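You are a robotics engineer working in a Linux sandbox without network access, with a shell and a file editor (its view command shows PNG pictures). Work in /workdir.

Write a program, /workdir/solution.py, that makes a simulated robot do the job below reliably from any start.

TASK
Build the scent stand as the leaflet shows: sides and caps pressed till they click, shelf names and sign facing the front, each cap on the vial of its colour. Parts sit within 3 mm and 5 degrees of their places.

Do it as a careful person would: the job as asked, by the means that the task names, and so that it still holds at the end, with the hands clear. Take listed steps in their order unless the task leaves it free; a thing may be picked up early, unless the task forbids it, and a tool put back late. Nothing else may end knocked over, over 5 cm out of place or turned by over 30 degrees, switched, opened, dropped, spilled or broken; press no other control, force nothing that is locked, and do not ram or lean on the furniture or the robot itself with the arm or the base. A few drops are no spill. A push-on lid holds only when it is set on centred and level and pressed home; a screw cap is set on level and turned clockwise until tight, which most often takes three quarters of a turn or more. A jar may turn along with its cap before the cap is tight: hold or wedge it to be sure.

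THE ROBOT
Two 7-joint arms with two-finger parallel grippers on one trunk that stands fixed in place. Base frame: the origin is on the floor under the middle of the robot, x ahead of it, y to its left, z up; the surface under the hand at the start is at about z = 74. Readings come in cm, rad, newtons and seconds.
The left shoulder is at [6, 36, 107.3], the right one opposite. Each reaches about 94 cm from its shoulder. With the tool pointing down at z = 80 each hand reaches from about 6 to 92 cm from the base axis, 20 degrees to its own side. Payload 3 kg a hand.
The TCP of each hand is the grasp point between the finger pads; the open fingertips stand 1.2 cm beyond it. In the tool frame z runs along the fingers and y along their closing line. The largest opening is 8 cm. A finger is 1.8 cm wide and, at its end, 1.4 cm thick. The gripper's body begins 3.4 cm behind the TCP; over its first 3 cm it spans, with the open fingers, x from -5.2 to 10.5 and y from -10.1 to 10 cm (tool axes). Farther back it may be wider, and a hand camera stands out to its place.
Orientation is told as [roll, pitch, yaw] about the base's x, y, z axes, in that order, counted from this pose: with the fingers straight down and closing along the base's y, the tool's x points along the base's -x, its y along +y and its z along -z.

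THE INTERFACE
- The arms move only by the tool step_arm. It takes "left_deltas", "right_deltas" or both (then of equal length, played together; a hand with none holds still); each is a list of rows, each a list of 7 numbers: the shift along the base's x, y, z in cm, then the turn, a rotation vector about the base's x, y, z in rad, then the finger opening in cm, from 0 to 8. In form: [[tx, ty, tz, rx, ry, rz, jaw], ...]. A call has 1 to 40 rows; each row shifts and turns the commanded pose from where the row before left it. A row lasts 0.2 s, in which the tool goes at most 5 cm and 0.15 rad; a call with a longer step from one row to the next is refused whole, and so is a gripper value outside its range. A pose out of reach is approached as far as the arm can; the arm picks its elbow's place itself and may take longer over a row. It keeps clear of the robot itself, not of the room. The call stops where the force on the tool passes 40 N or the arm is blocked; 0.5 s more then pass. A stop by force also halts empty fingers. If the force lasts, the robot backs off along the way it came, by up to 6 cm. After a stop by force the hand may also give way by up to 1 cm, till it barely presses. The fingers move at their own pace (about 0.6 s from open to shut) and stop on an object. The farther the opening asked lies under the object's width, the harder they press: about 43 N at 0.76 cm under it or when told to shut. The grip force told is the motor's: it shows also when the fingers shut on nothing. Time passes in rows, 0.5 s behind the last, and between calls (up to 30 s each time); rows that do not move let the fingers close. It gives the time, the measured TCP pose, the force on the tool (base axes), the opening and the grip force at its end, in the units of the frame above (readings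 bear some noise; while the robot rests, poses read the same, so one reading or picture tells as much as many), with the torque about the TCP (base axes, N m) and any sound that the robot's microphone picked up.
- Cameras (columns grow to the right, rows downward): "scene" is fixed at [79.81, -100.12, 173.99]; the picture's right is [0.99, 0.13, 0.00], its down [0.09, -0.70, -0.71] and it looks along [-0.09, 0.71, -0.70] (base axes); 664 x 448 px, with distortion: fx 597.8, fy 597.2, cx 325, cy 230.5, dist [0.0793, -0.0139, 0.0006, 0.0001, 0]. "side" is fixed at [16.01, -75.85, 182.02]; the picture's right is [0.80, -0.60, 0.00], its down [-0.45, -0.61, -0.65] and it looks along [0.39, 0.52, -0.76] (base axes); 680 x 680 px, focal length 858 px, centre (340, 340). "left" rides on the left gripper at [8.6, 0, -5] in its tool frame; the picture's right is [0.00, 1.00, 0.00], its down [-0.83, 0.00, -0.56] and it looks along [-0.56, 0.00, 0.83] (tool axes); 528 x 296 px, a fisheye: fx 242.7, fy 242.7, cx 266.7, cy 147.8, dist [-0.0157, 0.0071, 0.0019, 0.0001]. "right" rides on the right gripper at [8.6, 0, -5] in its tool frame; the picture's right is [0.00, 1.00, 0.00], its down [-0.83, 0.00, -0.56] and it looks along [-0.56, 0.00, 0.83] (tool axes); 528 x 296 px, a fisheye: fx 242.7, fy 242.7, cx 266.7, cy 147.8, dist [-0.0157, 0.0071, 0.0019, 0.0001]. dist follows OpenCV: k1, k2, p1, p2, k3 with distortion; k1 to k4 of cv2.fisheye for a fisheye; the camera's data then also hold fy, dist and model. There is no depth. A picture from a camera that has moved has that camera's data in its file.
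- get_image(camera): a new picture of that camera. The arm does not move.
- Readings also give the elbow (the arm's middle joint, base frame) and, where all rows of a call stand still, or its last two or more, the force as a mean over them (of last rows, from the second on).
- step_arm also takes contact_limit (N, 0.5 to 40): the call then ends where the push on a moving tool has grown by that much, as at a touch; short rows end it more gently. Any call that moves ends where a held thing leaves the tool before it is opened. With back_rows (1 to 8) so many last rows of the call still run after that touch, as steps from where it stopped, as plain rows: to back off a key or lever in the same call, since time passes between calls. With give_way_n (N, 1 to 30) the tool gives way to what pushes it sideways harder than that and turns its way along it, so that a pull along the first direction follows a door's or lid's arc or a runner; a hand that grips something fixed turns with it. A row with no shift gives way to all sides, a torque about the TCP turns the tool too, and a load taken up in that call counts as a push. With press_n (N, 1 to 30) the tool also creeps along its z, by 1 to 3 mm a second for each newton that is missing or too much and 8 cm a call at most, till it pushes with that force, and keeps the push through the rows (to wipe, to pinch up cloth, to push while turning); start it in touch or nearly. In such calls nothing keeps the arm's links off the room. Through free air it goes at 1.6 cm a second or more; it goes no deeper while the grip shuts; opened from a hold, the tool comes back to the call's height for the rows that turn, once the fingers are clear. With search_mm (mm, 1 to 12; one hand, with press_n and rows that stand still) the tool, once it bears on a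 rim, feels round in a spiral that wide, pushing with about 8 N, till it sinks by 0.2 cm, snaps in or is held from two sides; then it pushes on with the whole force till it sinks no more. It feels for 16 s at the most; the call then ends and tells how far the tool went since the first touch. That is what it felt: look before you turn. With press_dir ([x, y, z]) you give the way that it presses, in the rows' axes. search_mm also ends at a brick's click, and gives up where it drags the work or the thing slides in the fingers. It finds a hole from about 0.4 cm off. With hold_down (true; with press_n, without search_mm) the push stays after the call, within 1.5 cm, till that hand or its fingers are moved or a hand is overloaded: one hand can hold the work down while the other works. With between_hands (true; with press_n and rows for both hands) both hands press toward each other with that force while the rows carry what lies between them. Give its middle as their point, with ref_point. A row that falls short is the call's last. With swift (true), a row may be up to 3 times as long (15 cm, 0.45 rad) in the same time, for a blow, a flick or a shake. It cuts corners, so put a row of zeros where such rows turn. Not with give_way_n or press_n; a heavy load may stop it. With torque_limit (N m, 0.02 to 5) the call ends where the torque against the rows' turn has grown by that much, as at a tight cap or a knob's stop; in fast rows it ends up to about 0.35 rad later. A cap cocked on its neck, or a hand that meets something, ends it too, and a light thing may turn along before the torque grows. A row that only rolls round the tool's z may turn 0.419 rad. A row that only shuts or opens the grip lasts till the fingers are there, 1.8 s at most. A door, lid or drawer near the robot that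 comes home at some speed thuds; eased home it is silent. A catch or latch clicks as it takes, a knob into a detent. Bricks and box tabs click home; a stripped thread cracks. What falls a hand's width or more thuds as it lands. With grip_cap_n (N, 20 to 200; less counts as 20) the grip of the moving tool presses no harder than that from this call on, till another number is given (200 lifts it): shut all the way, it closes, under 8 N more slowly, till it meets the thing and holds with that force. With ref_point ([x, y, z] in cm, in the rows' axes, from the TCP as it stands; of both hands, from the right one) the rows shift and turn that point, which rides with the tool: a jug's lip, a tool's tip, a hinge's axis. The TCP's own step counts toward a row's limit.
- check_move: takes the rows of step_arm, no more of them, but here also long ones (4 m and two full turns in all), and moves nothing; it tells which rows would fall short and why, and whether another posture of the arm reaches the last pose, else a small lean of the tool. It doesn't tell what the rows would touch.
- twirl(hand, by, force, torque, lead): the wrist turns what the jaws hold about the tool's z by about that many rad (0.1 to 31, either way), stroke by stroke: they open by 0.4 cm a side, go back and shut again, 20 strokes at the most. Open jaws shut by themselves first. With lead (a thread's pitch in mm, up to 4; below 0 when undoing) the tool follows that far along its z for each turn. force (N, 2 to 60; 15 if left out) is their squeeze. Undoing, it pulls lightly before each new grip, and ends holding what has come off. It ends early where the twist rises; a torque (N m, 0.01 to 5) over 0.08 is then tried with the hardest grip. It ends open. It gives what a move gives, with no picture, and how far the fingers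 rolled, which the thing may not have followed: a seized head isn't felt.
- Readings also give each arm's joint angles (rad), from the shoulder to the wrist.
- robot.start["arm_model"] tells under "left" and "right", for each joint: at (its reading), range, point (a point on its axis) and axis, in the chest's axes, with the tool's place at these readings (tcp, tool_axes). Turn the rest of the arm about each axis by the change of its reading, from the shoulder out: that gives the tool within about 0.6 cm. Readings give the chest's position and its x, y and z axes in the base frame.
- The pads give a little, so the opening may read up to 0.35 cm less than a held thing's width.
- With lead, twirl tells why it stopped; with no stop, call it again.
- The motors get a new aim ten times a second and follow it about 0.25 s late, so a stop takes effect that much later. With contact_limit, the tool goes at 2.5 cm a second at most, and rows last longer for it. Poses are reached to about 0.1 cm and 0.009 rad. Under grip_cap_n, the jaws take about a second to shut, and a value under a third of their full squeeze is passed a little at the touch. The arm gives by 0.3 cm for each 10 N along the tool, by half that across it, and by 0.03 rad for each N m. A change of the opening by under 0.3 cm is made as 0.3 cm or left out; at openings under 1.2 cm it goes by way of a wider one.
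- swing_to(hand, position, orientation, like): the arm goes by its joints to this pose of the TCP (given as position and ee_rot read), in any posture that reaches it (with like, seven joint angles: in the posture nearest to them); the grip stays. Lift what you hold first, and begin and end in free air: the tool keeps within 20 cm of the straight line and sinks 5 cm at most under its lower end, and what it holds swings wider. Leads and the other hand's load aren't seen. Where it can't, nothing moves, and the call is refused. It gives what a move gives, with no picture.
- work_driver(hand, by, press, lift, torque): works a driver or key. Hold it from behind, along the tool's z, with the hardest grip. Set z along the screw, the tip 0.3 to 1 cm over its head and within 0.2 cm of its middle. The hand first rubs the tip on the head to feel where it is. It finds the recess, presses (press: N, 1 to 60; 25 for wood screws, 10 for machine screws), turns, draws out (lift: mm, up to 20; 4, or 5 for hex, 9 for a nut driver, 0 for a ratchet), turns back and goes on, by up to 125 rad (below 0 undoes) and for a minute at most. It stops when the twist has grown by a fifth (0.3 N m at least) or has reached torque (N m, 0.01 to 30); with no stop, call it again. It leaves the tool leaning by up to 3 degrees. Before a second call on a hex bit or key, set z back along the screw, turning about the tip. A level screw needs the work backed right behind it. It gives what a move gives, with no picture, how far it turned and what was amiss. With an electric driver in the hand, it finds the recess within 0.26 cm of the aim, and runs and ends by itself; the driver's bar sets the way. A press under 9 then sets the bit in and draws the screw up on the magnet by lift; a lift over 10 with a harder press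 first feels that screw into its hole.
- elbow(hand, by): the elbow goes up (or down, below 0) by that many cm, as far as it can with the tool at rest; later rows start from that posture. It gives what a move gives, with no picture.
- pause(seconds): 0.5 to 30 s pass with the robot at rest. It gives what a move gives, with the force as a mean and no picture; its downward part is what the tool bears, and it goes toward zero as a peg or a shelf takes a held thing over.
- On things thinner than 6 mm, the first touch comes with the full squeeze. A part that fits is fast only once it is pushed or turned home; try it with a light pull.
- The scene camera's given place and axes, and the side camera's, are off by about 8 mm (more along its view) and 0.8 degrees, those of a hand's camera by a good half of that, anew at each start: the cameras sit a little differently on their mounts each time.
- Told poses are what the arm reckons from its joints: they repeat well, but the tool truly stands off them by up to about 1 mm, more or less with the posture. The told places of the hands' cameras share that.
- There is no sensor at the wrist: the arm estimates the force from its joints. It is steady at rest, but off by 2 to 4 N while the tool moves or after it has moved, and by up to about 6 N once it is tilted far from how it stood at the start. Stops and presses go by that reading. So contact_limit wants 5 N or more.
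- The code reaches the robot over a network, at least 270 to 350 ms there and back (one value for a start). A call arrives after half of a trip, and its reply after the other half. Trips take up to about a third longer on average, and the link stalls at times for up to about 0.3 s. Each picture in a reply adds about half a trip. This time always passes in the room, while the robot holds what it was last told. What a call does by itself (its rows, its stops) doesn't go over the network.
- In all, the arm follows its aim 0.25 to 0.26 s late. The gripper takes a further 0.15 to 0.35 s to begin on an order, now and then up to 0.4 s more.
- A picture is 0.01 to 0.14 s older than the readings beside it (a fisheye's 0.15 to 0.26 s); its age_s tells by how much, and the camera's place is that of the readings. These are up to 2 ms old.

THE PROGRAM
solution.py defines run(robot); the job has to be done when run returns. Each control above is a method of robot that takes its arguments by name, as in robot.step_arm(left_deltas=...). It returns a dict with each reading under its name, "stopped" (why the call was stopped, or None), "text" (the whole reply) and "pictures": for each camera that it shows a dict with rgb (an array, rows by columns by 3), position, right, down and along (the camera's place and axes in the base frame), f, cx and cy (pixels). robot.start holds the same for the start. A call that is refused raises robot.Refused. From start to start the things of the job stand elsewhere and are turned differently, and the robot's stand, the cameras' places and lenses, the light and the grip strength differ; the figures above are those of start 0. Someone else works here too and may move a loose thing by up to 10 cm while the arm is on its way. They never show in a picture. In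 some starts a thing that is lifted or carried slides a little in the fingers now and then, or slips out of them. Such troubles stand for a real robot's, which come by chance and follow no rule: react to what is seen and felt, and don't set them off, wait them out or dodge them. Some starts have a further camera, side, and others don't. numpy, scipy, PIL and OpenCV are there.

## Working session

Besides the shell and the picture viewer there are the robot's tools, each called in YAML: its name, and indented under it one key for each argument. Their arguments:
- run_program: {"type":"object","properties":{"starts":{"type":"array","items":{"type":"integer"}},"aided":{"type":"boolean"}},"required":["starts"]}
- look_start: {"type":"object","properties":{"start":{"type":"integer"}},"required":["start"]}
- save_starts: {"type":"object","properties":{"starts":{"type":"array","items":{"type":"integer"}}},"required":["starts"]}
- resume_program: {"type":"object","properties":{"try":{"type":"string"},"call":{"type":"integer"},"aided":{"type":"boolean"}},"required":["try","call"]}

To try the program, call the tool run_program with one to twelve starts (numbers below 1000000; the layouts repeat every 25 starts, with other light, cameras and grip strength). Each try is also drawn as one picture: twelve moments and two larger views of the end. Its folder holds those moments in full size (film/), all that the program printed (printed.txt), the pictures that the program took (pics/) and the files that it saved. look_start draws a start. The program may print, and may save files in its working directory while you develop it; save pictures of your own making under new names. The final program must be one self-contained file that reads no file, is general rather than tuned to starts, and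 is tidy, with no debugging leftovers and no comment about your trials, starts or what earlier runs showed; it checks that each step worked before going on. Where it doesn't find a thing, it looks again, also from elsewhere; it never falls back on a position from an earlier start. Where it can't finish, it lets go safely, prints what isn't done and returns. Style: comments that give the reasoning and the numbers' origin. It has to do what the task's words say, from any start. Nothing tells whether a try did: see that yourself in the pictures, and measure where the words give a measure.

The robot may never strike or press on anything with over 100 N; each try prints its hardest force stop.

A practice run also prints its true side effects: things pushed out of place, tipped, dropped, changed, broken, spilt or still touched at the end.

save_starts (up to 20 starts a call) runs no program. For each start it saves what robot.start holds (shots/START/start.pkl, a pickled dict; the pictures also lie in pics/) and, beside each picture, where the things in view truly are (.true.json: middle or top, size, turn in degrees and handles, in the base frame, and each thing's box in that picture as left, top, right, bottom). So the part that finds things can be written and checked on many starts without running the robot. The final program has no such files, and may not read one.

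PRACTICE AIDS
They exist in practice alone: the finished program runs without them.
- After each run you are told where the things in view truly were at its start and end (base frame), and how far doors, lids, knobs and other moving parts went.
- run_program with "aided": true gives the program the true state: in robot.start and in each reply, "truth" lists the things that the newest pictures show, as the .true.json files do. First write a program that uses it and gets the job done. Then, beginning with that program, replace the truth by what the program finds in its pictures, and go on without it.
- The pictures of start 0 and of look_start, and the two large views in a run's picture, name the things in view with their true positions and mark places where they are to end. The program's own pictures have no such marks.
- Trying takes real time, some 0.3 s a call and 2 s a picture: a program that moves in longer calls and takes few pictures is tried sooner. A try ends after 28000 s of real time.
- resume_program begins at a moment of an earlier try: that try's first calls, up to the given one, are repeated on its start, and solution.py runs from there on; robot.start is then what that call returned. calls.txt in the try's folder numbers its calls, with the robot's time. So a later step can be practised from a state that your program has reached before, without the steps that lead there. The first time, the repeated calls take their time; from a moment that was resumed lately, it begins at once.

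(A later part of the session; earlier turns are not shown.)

```bash
cd /workdir && cat src/80_job.py
```

```text
# ---------------------------------------------------------------------------
# Handling the parts
# ---------------------------------------------------------------------------

class Hands(Scene):
    """Taking, setting down and mounting one part; each step checks itself and raises Trouble if it failed."""

    HOVER = 6.0  # a part is looked at from at least this far above its grip
    PRESS = 30   # N; the most that the robot's own press gives
    SEATED = 0.5  # cm; a part that is not home lies at least twice this off it, on a peg or a rim

    def __init__(self, robot):
        super().__init__(robot)
        self.subject = None  # the part that is being handled

    def approach(self, arm, tool, height):
        """Bring the tool to at least `height` above a pose, in the posture that was planned for it."""
        self.travel(arm, shifted(tool, height * UP))
        arm.lift_elbow()

    def hover_over(self, thing, arm, grip, tool):
        """Bring the fingers over a thing, look at it, and give `tool` corrected by what is seen."""
        self.subject, believed, arm.jaw = thing, thing.pose, grip.opening
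        self.approach(arm, tool, self.HOVER)
        if not self.refit([thing], [self.look(arm)]):
            raise Trouble(f'the {thing.name} is not where it was')
        thing.pose[2, 3] = (thing.pose[2, 3] + believed[2, 3]) / 2  # one view from above tells heights poorly
        return thing.pose @ inverse(believed) @ tool

    def descend(self, arm, tool, to):
        """Move level till over a tool pose, then down to `to` cm above it."""
        self.move(arm, shifted(tool, max(to, arm.aim[2, 3] - tool[2, 3]) * UP), shifted(tool, to * UP), pace=0.3)

    def reach_for(self, thing, plan):
        """Bring the open fingers to their places at a thing, and give the tool's pose there."""
        arm, tool = plan.arm, self.hover_over(thing, plan.arm, plan.grip, plan.pick)
        near = shifted(tool, 2.5 * unit(UP - tool[2, 1] * tool[:3, 1]))  # the last bit goes along the pads
        self.descend(arm, near, self.HOVER - 2.5)
        self.move(arm, near, tool, pace=0.3, contact_limit=Arm.TOUCH)
        return tool

    def drag(self, shelf, plan):
        arm, way = plan.arm, (plan.goal - shelf.pose)[:3, 3]
        tool = self.reach_for(shelf, plan)
        # The fingers have 0.5 cm of play in the pockets.
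        self.move(arm, shifted(tool, way + 0.5 * unit(way)), pace=0.1, contact_limit=Arm.TOUCH)
        shelf.pose = shifted(shelf.pose, way)
        self.rise(arm)
        self.check_left(arm, shelf)

    def check_left(self, arm, thing):
        """Look at what a hand has just left on the table."""
        if not self.refit([thing], [self.look(arm)]):
            raise Trouble(f'the {thing.name} did not stay where it was left')

    def take(self, thing, plan):
        arm = plan.arm
        self.shut(arm, thing, plan.grip, self.reach_for(thing, plan))
        try:
            self.move(arm, shifted(arm.aim, 2.5 * UP), pace=0.25)
            gripped = thing.pose
            self.see_load(arm)
            if thing.gap_to(gripped) > 0.9:
                raise Trouble(f'the {thing.name} has slid in the fingers')
        except Trouble:  # here it can still go back to where it came from
            if arm.load:
                self.lower(arm)
            raise

    def shut(self, arm, thing, grip, tool):
        # Shut at full speed, a finger would strike the part; steps of 0.45 cm make the touch gentle.
        opening = arm.set_jaw(*(grip.width + np.array([0.9, 0.45, 0])), 0)
        if not -0.7 < opening - grip.width < 0.4:  # the pads give
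            arm.set_jaw(max(grip.opening, opening))
            raise Trouble(f'the fingers missed the {thing.name}')
        off = (inverse(arm.pose) @ tool)[:3, 3] * (1, 0, 1)  # along y the fingers have centred it
        arm.load, arm.hold, arm.grip = thing, pose(off) @ inverse(tool) @ thing.pose, grip

    def let_go(self, arm):
        arm.load = None
        arm.set_jaw(arm.grip.opening)
        self.rise(arm)

    def lower(self, arm):
        """Let a load down till it touches something, and let go of it."""
        arm.feel(shifted(arm.aim, (TABLE + FINGERTIP - arm.aim[2, 3]) * UP))
        arm.load.pose = arm.pose @ arm.hold
        self.let_go(arm)

    def rise(self, arm):
        arm.relax()
        self.move(arm, shifted(arm.aim, self.HOVER * UP), pace=0.3)

    def see_load(self, arm):
        """Correct the pose in which an arm holds its load; give the view, and whether the load was recognised."""
        view = self.look(arm)
        arm.load.pose = view.tool @ arm.hold
        arm.load.pose, support = held_pose(arm.load, view, self.things(arm.load))
        arm.hold = inverse(view.tool) @ arm.load.pose
        return view, support > 0.33

    def aimed(self, arm, goal):
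        """The tool pose that brings what the arm holds to `goal`; a round thing keeps its spin."""
        if arm.load.round:
            goal = goal @ pose(axes=about('z', heading_of((inverse(goal) @ arm.aim @ arm.hold)[:3, 0])))
        return goal @ inverse(arm.hold)

    def set_down(self, plan):
        arm, thing = plan.arm, plan.arm.load
        self.approach(arm, plan.place, 3)
        self.see_load(arm)
        tool = self.aimed(arm, plan.goal)
        self.descend(arm, tool, 3)
        arm.feel(shifted(tool, -0.3 * UP))
        thing.pose = tool @ arm.hold
        self.let_go(arm)
        self.check_left(arm, thing)

    def put_away(self, arm):
        """Set down what an arm holds: upright if the grip allows that, else as it hangs from the fingers."""
        thing, others = arm.load, self.things(arm.load)
        for axes, others_then in ((np.eye(3), others), (FINGERS_DOWN @ arm.hold[:3, :3], None)):
            plan = self.planner.staging(thing, others, *self.planner.holding(arm), axes, others_then)
            if plan:
                return self.set_down(plan)
        self.travel(arm, self.planner.over_open_table(arm, others))
        self.lower(arm)
        raise Trouble(f'the {thing.name} had to be put down anyhow')

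    def hand_over(self, plan):
        """Pass a part to the other hand, which stands it upright."""
        giver, taker, thing = plan.arm, self.other(plan.arm), plan.arm.load
        self.travel(giver, plan.place)
        self.see_load(giver)
        tool, taker.jaw = thing.pose @ plan.second.tool, plan.second.opening
        way = taker.way_out(tool)
        self.fly(taker, way[-1])
        try:
            self.move(taker, way[0], backed(tool, 4), pace=0.5)
            self.move(taker, tool, pace=0.3, contact_limit=Arm.TOUCH)
            self.shut(taker, thing, plan.second, tool)
            giver.load = None
            giver.set_jaw(plan.grip.opening)
        finally:  # whichever hand is empty has to leave the way it came
            empty = giver if taker.load else taker
            self.move(empty, backed(empty.aim, 4), *empty.way_out(empty.aim)[[0, -1]], pace=0.4)
        self.put_away(taker)

    def line_up(self, arm):
        """Bring what an arm holds just above its home, by sight; give the tool pose that has it home."""
        part = arm.load
        for _ in range(3):
            view, recognised = self.see_load(arm)
            if not recognised:
                raise Trouble(f'the {part.name} has shifted in the fingers')
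            if not self.refit(self.stand, [view]):
                raise Trouble('the stand is not where it was')
            if part.round:  # a vial has 0.1 cm of play in its pocket, a shelf a little less on its pegs
                fit([view], [Body(part.bearers, (0.08, 0.08, 0.03, 0.002, 0.002, 0.005))], self.things(), (4, 3))
            tool = self.aimed(arm, part.home)
            error = np.linalg.norm((tool - arm.aim)[:2, 3]) + 10 * np.linalg.norm(turn_between(arm.aim, tool))
            self.descend(arm, tool, part.depth + 1.5)
            if error < 0.5:  # a larger correction is worth a look of its own
                break
        return tool

    def insert(self, plan):
        arm, part, clicks = plan.arm, plan.arm.load, self.link.clicks
        self.approach(arm, plan.place, part.depth + 2)
        tool = self.line_up(arm)

        def short():
            part.pose = arm.pose @ arm.hold
            arm.check_load()
            return arm.pose[2, 3] - tool[2, 3]

        # While it presses, the tool gives way sideways: else the tight fits jam.
        arm.feel(shifted(tool, -0.1 * UP))
        arm.press(8, 6, give_way_n=2)
        if short() > 0.6 * part.depth:  # it bears on the rim
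            arm.press(10, 6, search_mm=4)
        if not -0.8 < short() < 0.6 * part.depth:
            raise Trouble(f'the {part.name} did not go in')
        if self.link.clicks == clicks if part.clicks else short() > 0.2:  # a shelf may bind on its pegs
            arm.press(self.PRESS, 12, give_way_n=2)
        part.pose = part.home
        self.let_go(arm)
        view, seen = self.look(arm), part.at(part.home)
        self.refit(self.stand + [part], [view])
        body = Body([seen], np.repeat([0.3, 0.03], 3))
        fit([view], [body], self.things(part) + [seen], (8, 4, 3))
        if part.clicks and self.link.clicks > clicks:
            part.mounted = True
        elif body.support < 0.5 or seen.gap_to(part.home) > self.SEATED:
            raise Trouble(f'the {part.name} does not sit in its place')
        else:
            part.mounted = not part.clicks

    def push_home(self, part):
        """Push a part that sits in its place with the fingertips till it clicks."""
        pushes, clicks = pushes_for(part), self.link.clicks
        stances = self.planner.stances(part, self.things(part), pushes)
        plan = self.planner.join(pushes, stances, stances, part.home)
        if not plan:
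            raise Trouble(f'no hand can get at the {part.name} to press it')
        arm, tool = plan.arm, self.hover_over(part, plan.arm, plan.grip, plan.pick)
        self.descend(arm, tool, 3)
        arm.feel(shifted(tool, -0.1 * UP))
        arm.press(self.PRESS, 10, give_way_n=2)
        for _ in range(6):  # 0.1 cm more adds about 3 N, till the robot's own limit of 40 N stops it
            if self.link.clicks > clicks or arm.step([[0, 0, -0.1, 0, 0, 0, 0]])['stopped']:
                break
        arm.relax()
        self.rise(arm)
        part.pushes += 1
        # What has borne the hardest push twice can only have clicked before, unheard among other noises.
        if self.link.clicks > clicks or part.pushes >= 2:
            part.pose, part.mounted = part.home, True


# ---------------------------------------------------------------------------
# The job
# ---------------------------------------------------------------------------

class Job(Hands):
    ATTEMPTS = 8  # at one step
    STEPS = 7     # for one part: it may have to be cleared of others, stood up, brought nearer, mounted and pushed
    FAIR = 0.35   # a plan that scores less is worth looking for a detour

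    @property
    def undone(self):
        return [part for part in self.parts if not part.mounted]

    def carry_out(self, part, plan, finish):
        fallen = not part.upright
        self.take(part, plan)
        finish(plan)
        if fallen:  # it may have lain on the mark that tells its faces apart
            self.review(part.middle, [part])

    def set_aside(self, part, then=None):
        """Move a part into the open; tell whether a hand could.

        Best is upright on a spot from which it can go home, among the things that will be there `then`.
        """
        others = self.things(part)
        picks = self.planner.picks(part, others)
        plan = (self.planner.staging(part, others, *picks, others_then=then or others)
                or self.planner.staging(part, others, *picks, part.pose[:3, :3]))
        if plan:
            self.carry_out(part, plan, self.set_down)
        return bool(plan)

    def slide(self, part):
        """Slide a shelf to where it is easier to take; tell whether a hand could."""
        plan = part.kind == 'shelf' and part.upright and self.planner.dragging(part, self.things(part))
        if plan:
            self.drag(part, plan)
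        return bool(plan)

    def make_room(self, part):
        """Set a part aside if the growing stand would put it out of the gripper's reach."""
        def access():
            return [self.planner.picks(part, things)[1].scores.max(initial=0) for things in (self.things(part), then)]

        earlier = self.parts[:self.parts.index(part)]
        then = self.things(part, *earlier) + [thing.at(thing.home) for thing in earlier]
        now, later = access()
        if max(now, later) < self.FAIR and self.slide(part):
            now, later = access()
        if later < min(0.5, now):
            self.set_aside(part, then)

    def best_plan(self, part):
        """A plan that takes a part home; or else one that stands it where such a plan is to be had."""
        others = self.things(part)
        plan = self.planner.homeward(part, others)(part.pose) if part.upright else None
        if plan and plan.score > self.FAIR:
            return plan, self.insert
        picks = self.planner.picks(part, others)
        detour = self.planner.staging(part, others, *picks, others_then=others)
        if plan and not (detour and detour.score > plan.score + 0.15):
            return plan, self.insert
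        passing = None if detour and (part.upright or detour.score > 0.5) else self.planner.hand_over(part, *picks)
        if passing and not (detour and detour.score > passing.score):
            return passing, self.hand_over
        return detour, self.set_down

    def clear_around(self, part):
        """No hand can do anything with a part where it lies: move it, or a loose neighbour, into the open."""
        def gap(thing):
            return part.shape.distance(apply(inverse(part.pose) @ thing.pose, thing.shape.skin)).min()

        near = sorted((thing for thing in self.undone if gap(thing) < 10), key=gap)
        if not (self.slide(part) or any(map(self.set_aside, near))):
            raise Trouble(f'no hand can get at the {part.name}')

    def advance(self):
        """Bring the first part that is not mounted one step nearer to it."""
        part, *later = self.undone
        self.subject = part
        if part.gap_to(part.home) < self.SEATED * (1 + part.clicks):
            if part.clicks:
                self.push_home(part)
            else:
                part.pose, part.mounted = part.home, True
            return
        # What has fallen on the part would be lifted with it, and what lies on the stand would be built in.
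        if any(self.set_aside(thing) for thing in later if beneath(part, thing) or beneath(thing, part.at(part.home))):
            return
        plan, finish = self.best_plan(part)
        if plan:
            self.carry_out(part, plan, finish)
        else:
            self.clear_around(part)

    def empty_hands(self):
        for arm in self.arms:
            if arm.load:
                self.rise(arm)
                self.put_away(arm)

    def clear_hands(self):
        """Park both arms.  A wrist may have wound itself up: rows can't undo that, a swing in free air can."""
        for arm in self.arms:
            try:
                arm.relax()
                self.park(arm)
            except Trouble:
                with suppress(Trouble):
                    arm.go(shifted(arm.aim, 15 * UP), pace=0.4)
        for arm in self.arms:
            with suppress(Trouble):
                arm.swing(arm.parking, arm.usual_joints)

    def recover(self):
        """After trouble: set down what is still held, get the hands clear, and see anew where things are."""
        if not self.planner:
            self.clear_hands()
            return
        self.planner.shunned += [arm.aim for arm in self.arms]
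        subject = self.subject or self.board
        centre = self.board.middle if subject.pose is None else subject.middle
        lost = [thing for thing in self.undone if thing.pose is None or thing is subject and thing not in self.loads]
        try:
            self.empty_hands()
        finally:
            self.clear_hands()
        self.review(centre, lost)

    def persist(self, step, *arguments):
        """Do a step, and after trouble set things right and do it again."""
        for attempt in range(self.ATTEMPTS):
            try:
                if attempt:
                    self.recover()
                return step(*arguments)
            except Trouble:
                if attempt == self.ATTEMPTS - 1:
                    raise
        return None

    def prepare(self):
        self.persist(self.survey)
        for part in self.parts:
            self.persist(self.make_room, part)

    def build(self):
        """Mount the parts in the leaflet's order, then look the stand over; what is amiss is mounted again."""
        steps = Counter()
        while self.undone:
            part = self.undone[0]
            steps[part] += 1
            if steps[part] > self.STEPS:
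                raise Trouble(f'the {part.name} would not go to its place')
            self.persist(self.advance)
            if not self.undone:
                self.subject = None
                self.persist(self.review, self.board.middle)

    def leave(self):
        """End with nothing in the hands and both away from the table."""
        for _ in range(self.ATTEMPTS):
            with suppress(Trouble):
                self.empty_hands()
        self.clear_hands()


def run(robot):
    job = Job(robot)
    try:
        job.prepare()
        job.build()
    except Trouble as trouble:
        print(f'Not finished: {trouble}.  Not in place: {", ".join(part.name for part in job.undone) or "nothing known"}.')
    finally:
        job.leave()
```

```bash
cd /workdir && cat src/10_geometry.py src/20_parts.py src/25_gripper.py
```

```text
import copy
import itertools
from collections import Counter, namedtuple
from contextlib import suppress
from functools import cache, cached_property

import cv2
import numpy as np
from scipy import ndimage
from scipy.spatial import cKDTree
from scipy.spatial.transform import Rotation

# ---------------------------------------------------------------------------
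# Poses: 4 x 4 matrices, lengths in cm
# ---------------------------------------------------------------------------

UP = np.array([0.0, 0.0, 1.0])
TABLE = 74.0  # height of the table top, as the robot's description gives it
FINGERS_DOWN = np.diag([-1.0, 1.0, -1.0])  # tool axes at roll = pitch = yaw = 0


def pose(place=(0, 0, 0), axes=np.eye(3)):
    matrix = np.eye(4)
    matrix[:3, :3], matrix[:3, 3] = axes, place
    return matrix


def inverse(matrix):
    return pose(-matrix[:3, 3] @ matrix[:3, :3], matrix[:3, :3].T)


def apply(matrix, points):
    return np.asarray(points) @ matrix[:3, :3].T + matrix[:3, 3]


def shifted(matrix, by):
    return pose(matrix[:3, 3] + by, matrix[:3, :3])


def backed(tool, by):
    """A tool's pose, drawn back along its fingers."""
    return shifted(tool, -by * tool[:3, 2])


def turn(vector):
    """Rotation matrix of a rotation vector (rad)."""
    return cv2.Rodrigues(np.asarray(vector, float))[0]


def turn_between(start, end):
    """Rotation vector, in the base's axes, that takes one pose's axes to another's."""
    return Rotation.from_matrix(end[:3, :3] @ start[:3, :3].T).as_rotvec()


def about(axis, degrees):
    return turn(np.eye(3)['xyz'.index(axis)] * np.radians(degrees))


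def heading_of(vector):
    return np.degrees(np.arctan2(vector[1], vector[0]))


def swing_between(start, end):
    """Rotation vector of the least turn that takes one direction to another."""
    axis = np.cross(start, end)
    return unit(axis) * np.arctan2(np.linalg.norm(axis), start @ end)


def tilt_of(directions):
    """Degrees from straight up."""
    return np.degrees(np.arccos(np.clip(directions[..., 2], -1, 1)))


def carried(frames, points):
    """Points given in a frame, for each of an array of frames."""
    return np.float32(points) @ np.float32(frames[:, :3, :3]).transpose(0, 2, 1) + np.float32(frames[:, None, :3, 3])


def unit(vectors):
    return vectors / (np.linalg.norm(vectors, axis=-1, keepdims=True) + 1e-12)


def tool_axes(heading, lean=0.0):
    """Tool axes whose camera looks toward `heading`, the fingers leaning that way by `lean`.

    The fingers always close level.  A positive lean lowers the hand camera, a negative one raises it.
    """
    return about('z', heading) @ about('y', -lean) @ FINGERS_DOWN


def best_of(options):
    """Of pairs of a merit and something, the best; (0, None) if there is none."""
    return max(options, key=lambda option: option[0], default=(0, None))


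def spaced(low, high, step):
    """Evenly spaced numbers from low to high, ends included, at most `step` apart."""
    return np.linspace(low, high, max(2, int(np.ceil((high - low) / step - 1e-9)) + 1))


def lattice(low, high, step):
    """Evenly spaced points that fill a box; it may be flat."""
    return np.array(list(itertools.product(*(spaced(a, b, step) if b > a else [a] for a, b in zip(low, high)))))


def box_distance(points, low, high):
    """Signed distance of points from a box that lies along the axes."""
    excess = np.maximum(np.asarray(low) - points, points - np.asarray(high))
    return np.linalg.norm(np.maximum(excess, 0), axis=-1) + np.minimum(excess.max(axis=-1), 0)


# ---------------------------------------------------------------------------
# The kit: shapes of its parts and what the leaflet asks for
# ---------------------------------------------------------------------------

# What tells a part's front from its back: on the face with this normal, the points `ink` differ from
# the points `blank`, in the direction `colour` of (log red/green, log blue/green, log brightness).
Mark = namedtuple('Mark', 'normal ink blank colour')
BRIGHTER = np.array([0.0, 0.0, 1.0])


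class Shape:
    """A part in its own frame: solids (to hide and to hit things), visible edges and coloured skin."""

    EDGE_STEP = 0.4  # spacing of edge samples: about 3 px from the usual viewing distance
    SKIN_STEP = 0.6  # spacing of skin samples: finer than the thinnest piece of the gripper

    def __init__(self, kind, tone):
        self.kind, self.tone = kind, tone
        self.mark = None  # only where the outline does not show the front
        self.boxes, self.rods, self.hulls, self.edges, self.faces = [], [], [], [], []

    def line(self, start, end):
        start, end = np.array(start, float), np.array(end, float)
        length = np.linalg.norm(end - start)
        inset = min(0.3, 0.3 * length)  # corners are rounded and blurred
        along = spaced(inset, length - inset, self.EDGE_STEP)[:, None]
        self.edges.append((start + along * unit(end - start), unit(end - start) + 0 * along))

    def loop(self, corners):
        for start, end in zip(corners, corners[1:] + corners[:1]):
            self.line(start, end)

    def rectangle(self, x, half_x, half_y, z):
        self.loop([(x + i * half_x, j * half_y, z) for i, j in ((-1, -1), (1, -1), (1, 1), (-1, 1))])

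    def ring(self, x, y, radius, z):
        angle = np.linspace(0, 2 * np.pi, max(12, int(20 * radius)), endpoint=False)
        cos, sin = np.cos(angle), np.sin(angle)
        self.edges.append((np.c_[x + radius * cos, y + radius * sin, z + 0 * cos], np.c_[-sin, cos, 0 * cos]))

    def block(self, half_x, half_y, height):
        """A box that stands on z = 0, with all its edges."""
        self.box((-half_x, -half_y, 0), (half_x, half_y, height))
        self.rectangle(0, half_x, half_y, 0)
        self.rectangle(0, half_x, half_y, height)
        for x, y in itertools.product((-half_x, half_x), (-half_y, half_y)):
            self.line((x, y, 0), (x, y, height))

    def box(self, low, high):
        self.boxes.append((np.array(low, float), np.array(high, float)))
        self.hulls.append(np.array(list(itertools.product(*np.linspace(low, high, 3).T))))
        for axis, (sign, level) in itertools.product(range(3), ((-1, low), (1, high))):
            points = lattice(*(np.where(np.arange(3) == axis, level, end) for end in (low, high)), self.SKIN_STEP)
            self.faces.append((points, sign * np.eye(3)[axis] + 0 * points, None))

    def rod(self, x, y, radius, bottom, top, tone=None, top_tone=None):
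        """A cylinder along z; its outline depends on the view, so it has no fixed edges."""
        self.rods.append((x, y, radius, bottom, top))
        angle = np.linspace(0, 2 * np.pi, max(6, int(12 * radius)), endpoint=False)
        outward = np.c_[np.cos(angle), np.sin(angle), 0 * angle]
        self.hulls.append(np.vstack([(x, y, z) + radius * outward for z in (bottom, top)]))
        for z in spaced(bottom, top, self.SKIN_STEP):
            self.faces.append(((x, y, z) + radius * outward, outward, tone))
        disc = np.vstack([np.zeros((1, 3))] + [r * outward for r in spaced(0, radius, self.SKIN_STEP)[1:-1]])
        self.faces.append(((x, y, top) + disc, UP + 0 * disc, top_tone))
        self.faces.append(((x, y, bottom) + disc, 0 * disc - UP, top_tone))

    def finish(self):
        self.edge_points = np.vstack([points for points, _ in self.edges])
        self.edge_tangents = np.vstack([tangents for _, tangents in self.edges])
        self.edge_numbers = np.concatenate([[k] * len(points) for k, (points, _) in enumerate(self.edges)])
        skin = np.vstack([points for points, _, _ in self.faces])
        normals = np.vstack([normals for _, normals, _ in self.faces])
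        tones = np.concatenate([[tone or self.tone] * len(points) for points, _, tone in self.faces])
        outside = self.distance(skin + 0.05 * normals) > 0
        self.skin, self.normals, self.tones = skin[outside], normals[outside], tones[outside]
        self.low, self.high = self.skin.min(axis=0), self.skin.max(axis=0)
        self.middle = (self.low + self.high) / 2
        self.radius = np.linalg.norm(self.high - self.middle)
        return self

    def distance(self, points):
        """Signed distance of points from the solid."""
        distances = [box_distance(points, low, high) for low, high in self.boxes]
        for x, y, radius, bottom, top in self.rods:
            radial = np.stack([np.hypot(points[..., 0] - x, points[..., 1] - y), points[..., 2]], axis=-1)
            distances.append(box_distance(radial, (-radius, bottom), (radius, top)))
        return np.min(distances, axis=0)

    def outline(self, eye):
        """Edge samples seen from `eye` (in this frame): points, tangents and the number of each edge."""
        points, tangents, numbers = [self.edge_points], [self.edge_tangents], [self.edge_numbers]
        for k, (x, y, radius, bottom, top) in enumerate(self.rods):
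            toward = np.arctan2(eye[1] - y, eye[0] - x)
            spread = np.arccos(min(1.0, radius / (np.hypot(eye[0] - x, eye[1] - y) + 1e-9)))
            heights = spaced(bottom + 0.25, top - 0.25, self.EDGE_STEP)[:, None]
            for j, angle in enumerate((toward - spread, toward + spread)):
                points.append((x + radius * np.cos(angle), y + radius * np.sin(angle), 0) + heights * UP)
                tangents.append(UP + 0 * heights)
                numbers.append(np.full(len(heights), len(self.edges) + 2 * k + j))
        return np.vstack(points), np.vstack(tangents), np.concatenate(numbers)

    def hides(self, eye, points, shrink=0.03):
        """Which of the sight lines from `eye` to the points pass through the solid."""
        rays = points - eye + 1e-9
        hidden = np.zeros(len(points), bool)
        for low, high in self.boxes:
            first, second = (low + shrink - eye) / rays, (high - shrink - eye) / rays
            enter, leave = np.minimum(first, second).max(axis=1), np.maximum(first, second).min(axis=1)
            hidden |= np.maximum(enter, 0) < np.minimum(leave, 1)
        for x, y, radius, bottom, top in self.rods:
            offset = eye[:2] - (x, y)
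            square = (rays[:, :2] ** 2).sum(axis=1)
            nearest = -(rays[:, :2] @ offset) / square
            half = np.sqrt(np.maximum(nearest ** 2 - (offset @ offset - (radius - shrink) ** 2) / square, 0))
            first, second = (bottom + shrink - eye[2]) / rays[:, 2], (top - shrink - eye[2]) / rays[:, 2]
            enter = np.maximum(nearest - half, np.minimum(first, second))
            leave = np.minimum(nearest + half, np.maximum(first, second))
            hidden |= np.maximum(enter, 0) < np.minimum(leave, 1)
        return hidden


# Sizes of the kit in cm, measured on its parts.  Every part's frame has x to the right and y to the
# back, as seen from the stand's front, and its origin in the middle of the face that it stands on.
FRONT = np.array([0.0, -1.0, 0.0])
PLANK = 1.8            # thickness of the board and the shelves
SIDE_X = 8.5           # the slots, and so the sides and all pegs, stand this far from the middle
TENON = 1.0            # a side's tenon reaches this far into its slot
STEP_FRONTS = (-8.7, -3.5, 1.7, 6.9)  # three steps and the post
STEP_TOPS = (1.85, 4.85, 7.85, 13.6)
PEG_YS = (-6.1, -0.9, 4.3, 7.8)
PEG = 1.2              # height of a peg
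POCKET_X, POCKET_RADIUS, POCKET_DEPTH = 4.0, 1.6, 1.0
VIAL_HEIGHT = 5.9
CAP_HEIGHT = 1.8
CAP_OVERLAP = 1.35     # a cap that is home reaches this far down the neck
RACK_HEIGHT, RACK_SLOTS = 1.6, (-3.0, 3.0)

# The leaflet, from the lowest shelf in front to the highest: the shelf, its left vial, its right vial.
LEAFLET = (('brown', 'orange', 'blue'), ('pink', 'red', 'purple'), ('cream', 'yellow', 'green'))


def board_shape():
    shape = Shape('board', 'brown')
    shape.block(10.95, 9.45, PLANK)  # 22 x 19 less the bevel
    for x in (-SIDE_X, SIDE_X):
        shape.rectangle(x, 0.7, 4.12, PLANK)
    shape.loop([(-2.15, -5.95, PLANK), (2.15, -5.95, PLANK), (0, -8.4, PLANK)])  # the arrow at the front
    arrow = lattice((-0.7, -7.2, PLANK), (0.7, -6.4, PLANK), 0.2)
    shape.mark = Mark(UP, arrow, np.vstack([arrow + (x, 0, 0) for x in (-4, 4)]), BRIGHTER)
    return shape.finish()


def add_side(shape, x=0.0, z=0.0):
    """A stepped side with its shoulder at height z."""
    profile = [(STEP_FRONTS[0], z)]
    for front, back, height, peg_y in zip(STEP_FRONTS, STEP_FRONTS[1:] + (8.7,), STEP_TOPS, PEG_YS):
        top = z + height
        shape.box((x - 0.6, front, z), (x + 0.6, back, top))
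        shape.rod(x, peg_y, 0.37, top, top + PEG)
        shape.ring(x, peg_y, 0.37, top + PEG)
        profile += [(front, top), (back, top)]
    profile.append((8.7, z))
    shape.box((x - 0.6, -4, z - TENON), (x + 0.6, 4, z))
    for face in (x - 0.6, x + 0.6):
        shape.loop([(face, *corner) for corner in profile + [(4, z), (4, z - TENON), (-4, z - TENON), (-4, z)]])
    for corner in profile:
        shape.line((x - 0.6, *corner), (x + 0.6, *corner))


def side_shape():
    shape = Shape('side', 'beech')
    add_side(shape)
    return shape.finish()


def rack_shape(loaded=False):
    shape = Shape('rack', 'beech')
    shape.block(5.45, 6.0, RACK_HEIGHT)
    for x in RACK_SLOTS if loaded else ():
        add_side(shape, x, RACK_HEIGHT)
    return shape.finish()


def shelf_shape(colour, left_scent, right_scent):
    shape = Shape('shelf', colour)
    shape.block(10.97, 2.39, PLANK)
    swatch = lattice((-8.8, -2.4, 0.7), (-7.6, -2.4, 1.1), 0.2)  # each name has its vial's colour beside it
    shape.mark = Mark(FRONT, swatch, swatch * (-1, 1, 1), unit(hue_of(left_scent) - hue_of(right_scent)))
    for sign in (-1, 1):
        shape.ring(sign * SIDE_X, 0, 0.43, PLANK)
        shape.ring(sign * SIDE_X, 0, 0.43, 0)
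        shape.ring(sign * POCKET_X, 0, POCKET_RADIUS, PLANK)
    return shape.finish()


def sign_shape():
    shape = Shape('sign', 'black')
    shape.block(10.96, 0.89, 4.2)
    # The title is shorter than the line under it, so these patches also tell if the sign is upside down.
    title, beside = (lattice((left, -0.9, 2.6), (right, -0.9, 3.2), 0.2) for left, right in ((-3.6, 3.6), (4.6, 7.4)))
    shape.mark = Mark(FRONT, title, np.vstack([beside, beside * (-1, 1, 1)]), BRIGHTER)
    return shape.finish()


def vial_shape(colour):
    shape = Shape('vial', colour)
    shape.rod(0, 0, 1.5, 0, 4.5, colour, 'glass')
    shape.rod(0, 0, 0.9, 4.5, VIAL_HEIGHT - 0.03, 'glass', 'cream')
    for z in (0.08, 0.48, 4.36):  # the bevelled foot, and the label's edges
        shape.ring(0, 0, 1.5, z)
    shape.ring(0, 0, 0.73, VIAL_HEIGHT)  # the white stopper
    return shape.finish()


def cap_shape(colour):
    shape = Shape('cap', colour)
    shape.rod(0, 0, 1.33, 0, CAP_HEIGHT - 0.08)  # the top's rim is bevelled
    shape.ring(0, 0, 1.3, CAP_HEIGHT - 0.06)
    shape.ring(0, 0, 1.33, 0.05)
    shape.ring(0, 0, 1.0, 0)
    circle = np.array([about('z', angle)[0] for angle in range(0, 360, 15)])
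    shape.mark = Mark(-UP, 0.7 * circle, 1.14 * circle, -BRIGHTER)  # the hollow is darker than its rim
    return shape.finish()


def resting(shape, axes):
    """The pose in which a shape, turned as by `axes`, settles on the table, with its middle over the origin."""
    down = -axes[2]
    face = np.sign(down) * (np.abs(down) == np.abs(down).max())
    if not shape.boxes and abs(down[2]) < 0.7:
        face = unit(down * (1, 1, 0))
    axes = turn(swing_between(axes @ face, -UP)) @ axes
    return pose(np.r_[-axes[:2] @ shape.middle, TABLE - (shape.skin @ axes[2]).min()], axes)


class Thing:
    """A part of the kit, with all that is known about where it is and where it belongs.

    It belongs at `seat`, in the frame of the first of its `bearers`, and slides into that by `depth`.
    """

    def __init__(self, name, shape, bearers=(), seat=(0, 0, 0), depth=0.0):
        self.name, self.shape, self.kind = name, shape, shape.kind
        self.bearers, self.seat, self.depth = list(bearers), pose(seat), depth
        self.round = not shape.boxes
        self.clicks = self.kind in ('side', 'cap')
        self.pose = None
        self.mounted = False
        self.pushes = 0  # how often it was pushed with the fingertips

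    @property
    def middle(self):
        return apply(self.pose, self.shape.middle)

    @property
    def upright(self):
        return tilt_of(self.pose[:3, 2]) < 8  # more than a fit is off by

    @property
    def home(self):
        bearer = self.bearers[0]
        return (bearer.pose if bearer.mounted else bearer.home) @ self.seat

    def gap_to(self, other_pose):
        """How far any point of it is from where another pose has it; a round thing may be spun."""
        points = self.shape.skin * ((0, 0, 1) if self.round else 1)
        return np.linalg.norm(apply(self.pose, points) - apply(other_pose, points), axis=1).max()

    def at(self, other_pose):
        """A stand-in for this thing at another pose, to plan with."""
        twin = copy.copy(self)
        twin.pose = other_pose
        return twin


def make_kit():
    """The board, and the other parts in the order of the leaflet's steps."""
    board = Thing('board', board_shape())
    board.mounted = True
    sides = [Thing(f'{hand} side', side_shape(), [board], (x, 0, PLANK), TENON)
             for hand, x in (('left', -SIDE_X), ('right', SIDE_X))]
    shelves, vials, caps = [], [], []
    for (colour, *scents), y, z in zip(LEAFLET, PEG_YS, STEP_TOPS):
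        shelves.append(Thing(f'{colour} shelf', shelf_shape(colour, *scents), [board] + sides, (0, y, PLANK + z), PEG))
        for scent, x in zip(scents, (-POCKET_X, POCKET_X)):
            vials.append(Thing(f'{scent} vial', vial_shape(scent), shelves[-1:], (x, 0, PLANK - POCKET_DEPTH), POCKET_DEPTH))
            caps.append(Thing(f'{scent} cap', cap_shape(scent), vials[-1:], (0, 0, VIAL_HEIGHT - CAP_OVERLAP), CAP_OVERLAP))
    sign = Thing('sign', sign_shape(), [board] + sides, (0, PEG_YS[-1], PLANK + STEP_TOPS[-1]), PEG)
    return board, sides + shelves + [sign] + vials + caps


# ---------------------------------------------------------------------------
# The gripper's shape (from the robot's description and its own pictures), and how it can hold each part
# ---------------------------------------------------------------------------

FINGERTIP = 1.2  # beyond the TCP


def finger_boxes(opening):
    """Both fingers, in the tool frame: the slim end, then the shank that thickens outward."""
    inner = opening / 2
    pieces = ((0.9, 1.4, -0.6, FINGERTIP), (1.0, 2.0, -1.5, -0.6), (1.1, 2.6, -3.4, -1.5))
    return [((-half_width, y, back), (half_width, y + thickness, front))
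            for half_width, thickness, back, front in pieces for y in (inner, -inner - thickness)]


BODY_BOXES = (((-2.2, -10.3, -6.0), (2.2, 10.3, -3.4)),    # the body widens toward the wrist
              ((-3.2, -10.3, -11.0), (3.2, 10.3, -6.0)),
              ((-5.4, -2.0, -8.6), (0, 2.0, -4.6)),        # the box on its back
              ((7.4, -1.5, -8.5), (11.4, 1.5, -4.9)),      # the camera
              ((0, -1.5, -10.5), (10.5, 1.5, -7.0)),       # the camera's stalk
              ((-4.6, -4.6, -24.0), (4.6, 4.6, -11.0)))    # flange and last link
# In the forearm's frame: the wrist's housing, the cheek that passes it on one side, and the forearm proper.
FOREARM_BOXES = (((-5, -5, -5), (5, 3, 5)), ((-22, 3, -5), (5, 13, 5)), ((-36, -5.5, -5.5), (-18, 5.5, 5.5)))


def surface(boxes, step):
    """Points on the faces of boxes."""
    grids = [lattice(low, high, step) for low, high in boxes]
    return np.vstack([grid[box_distance(grid, *box) > -1e-6] for grid, box in zip(grids, boxes)])


@cache
def finger_points(opening):
    return surface(finger_boxes(opening), 0.7)


BODY_POINTS = np.vstack([surface(BODY_BOXES[:-1], 1.1), surface(BODY_BOXES[-1:], 2.5)])
FOREARM_POINTS = surface(FOREARM_BOXES, 2.5)

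# The tool's pose in the part's frame; the opening to come in with; the part's width there; and
# how good a grip it is, 0 being the best.
Grip = namedtuple('Grip', 'tool opening width flaw')
PLAY = 1.3  # the fingers come in opened this much wider than the part

# Where a part can be held: a point between the pads, the part's axis along which they close, its width there,
# how far beyond the TCP that point may lie (the fingertips must stay off the table), and the flaw.
SITES = {
    # Best is the third step: it is over the tenon, so a press does not tip the side, and near the middle of
    # its weight.  The second step and the post leave the arm more freedom.  A fallen side is taken by its edges.
    'side': [((0, 2.7, 6.8), 'x', 1.2, (0,), 0), ((0, -2.4, 3.8), 'x', 1.2, (0,), 0.45), ((0, 7.8, 12.4), 'x', 1.2, (0,), 0.7),
             ((0, -2.4, 1.925), 'z', 5.85, (0.8, 1.1), 0.8), ((0, 7.8, 10.5), 'y', 1.8, (0.8, 1.1), 0.9)],
    'shelf': [((x, 0, 0.9), axis, width, backs, (x / 7) ** 2) for x in (-6.8, -3.4, 0, 3.4, 6.8)
              for axis, width, backs in (('y', 4.8, (0.55, 0.75, 0.95, 1.15)), ('z', 1.8, (0,))) if axis == 'y' or abs(x) != 3.4],
    'sign': [((x, 0, z), 'y', 1.8, (0,), 0.15 * (z - 2.4) + (x / 7) ** 2) for x in (-6, -3, 0, 3, 6) for z in (2.4, 3.0, 3.6)]
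            + [((x, 0, 2.1), 'z', 4.2, (0.55, 0.85), (x / 7) ** 2) for x in (-6, -3, 0, 3, 6)],
    'vial': [((0, 0, z), 'y', 3.0, (back,), 0.15 * abs(z - 3) + 0.4 * (z < 2)) for z, back in ((3, 0.2), (3.3, 0.3), (3.5, 0.5), (1.2, 0.2))]
            + [((0, 0, VIAL_HEIGHT / 2), 'z', VIAL_HEIGHT, (0.2,), 1.0)],
    'cap': [((0, 0, 0.9), 'y', 2.7, (0.5, 0.65, 0.8, 0.95), 0), ((0, 0, 0.9), 'z', CAP_HEIGHT, (0.2,), 1.0)]
           + [((0, 0, z), 'y', 2.7, (0.95,), 0.5) for z in (0.45, 1.35)]}
CLOSING_ALONG = {'x': tool_axes(90), 'y': tool_axes(0), 'z': about('x', 90) @ tool_axes(0)}


@cache
def plain_grips(shape):
    """Grips at the SITES from all round, but for those in which the gripper would run into the part."""
    grips = []
    for point, axis, width, backs, flaw in SITES[shape.kind]:
        rolls = (0, 180) if shape.boxes or axis == 'z' else (0,)  # across a round part, its own spin gives the other
        for back, lean, roll in itertools.product(backs, range(-180, 180, 5), rolls):
            axes = CLOSING_ALONG[axis] @ about('y', lean) @ about('z', roll)
            grip = Grip(pose(point - back * axes[:, 2], axes), width + PLAY, width, flaw + 0.5 * (back - backs[0]))
            if shape.distance(apply(grip.tool, np.vstack([finger_points(grip.opening), BODY_POINTS[::3]]))).min() > 0.25:
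                grips.append(grip)
    return grips


def pocket_grips(shape, leans, ends):
    """A shelf can be pinched from pocket to pocket, which needs no room beside it and lets the tool lean out
    to a far one; or, less firmly, from a pocket to one of its `ends`."""
    wall = np.sqrt(POCKET_RADIUS ** 2 - 0.9 ** 2)  # where a finger's two corners meet a pocket's wall
    inner, outer, end = POCKET_X - wall, POCKET_X + wall, shape.high[0]
    pinches = [(0, 2 * inner, 0.3)] + [(sign * (outer + end) / 2, end - outer, 1.2) for sign in ends]
    grips = []
    for (x, width, flaw), heading, lean in itertools.product(pinches, (90, -90), leans):
        axes = tool_axes(heading, lean)
        corner = np.array([x, 0, PLANK - POCKET_DEPTH + 0.15])  # the fingers' lowest corner just clears the floor
        tcp = corner + (0.9 * abs(axes[2, 0]) - 0.45 * axes[2, 2]) * UP - (FINGERTIP - 0.45) * axes[:, 2]
        grips.append(Grip(pose(tcp, axes), width + 1.2, width, flaw + (lean / 35) ** 2))
    return grips


def grips_for(thing):
    """Leaning by over 20 degrees, a finger has only one corner in a pocket: a squeeze would drive it up the wall."""
    pockets = thing.kind == 'shelf' and thing.upright
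    return plain_grips(thing.shape) + (pocket_grips(thing.shape, range(-20, 21, 4), (-1, 1)) if pockets else [])


def hooks_for(shelf):
    """Without a squeeze, that one corner is enough to slide a shelf over the table."""
    return pocket_grips(shelf.shape, range(-40, 41, 4), ())


def pushes_for(thing):
    """Shut fingertips on a cap's top, or on the peg that stands over the middle of a side's tenon."""
    point = np.array([0, PEG_YS[1], STEP_TOPS[1] + PEG]) if thing.kind == 'side' else CAP_HEIGHT * UP
    return [Grip(pose(point - FINGERTIP * axes[:, 2], axes), 0, 0, 0)
            for axes in (tool_axes(heading, lean) for heading in (0, 90, 180, 270) for lean in range(-20, 21, 5))]
```

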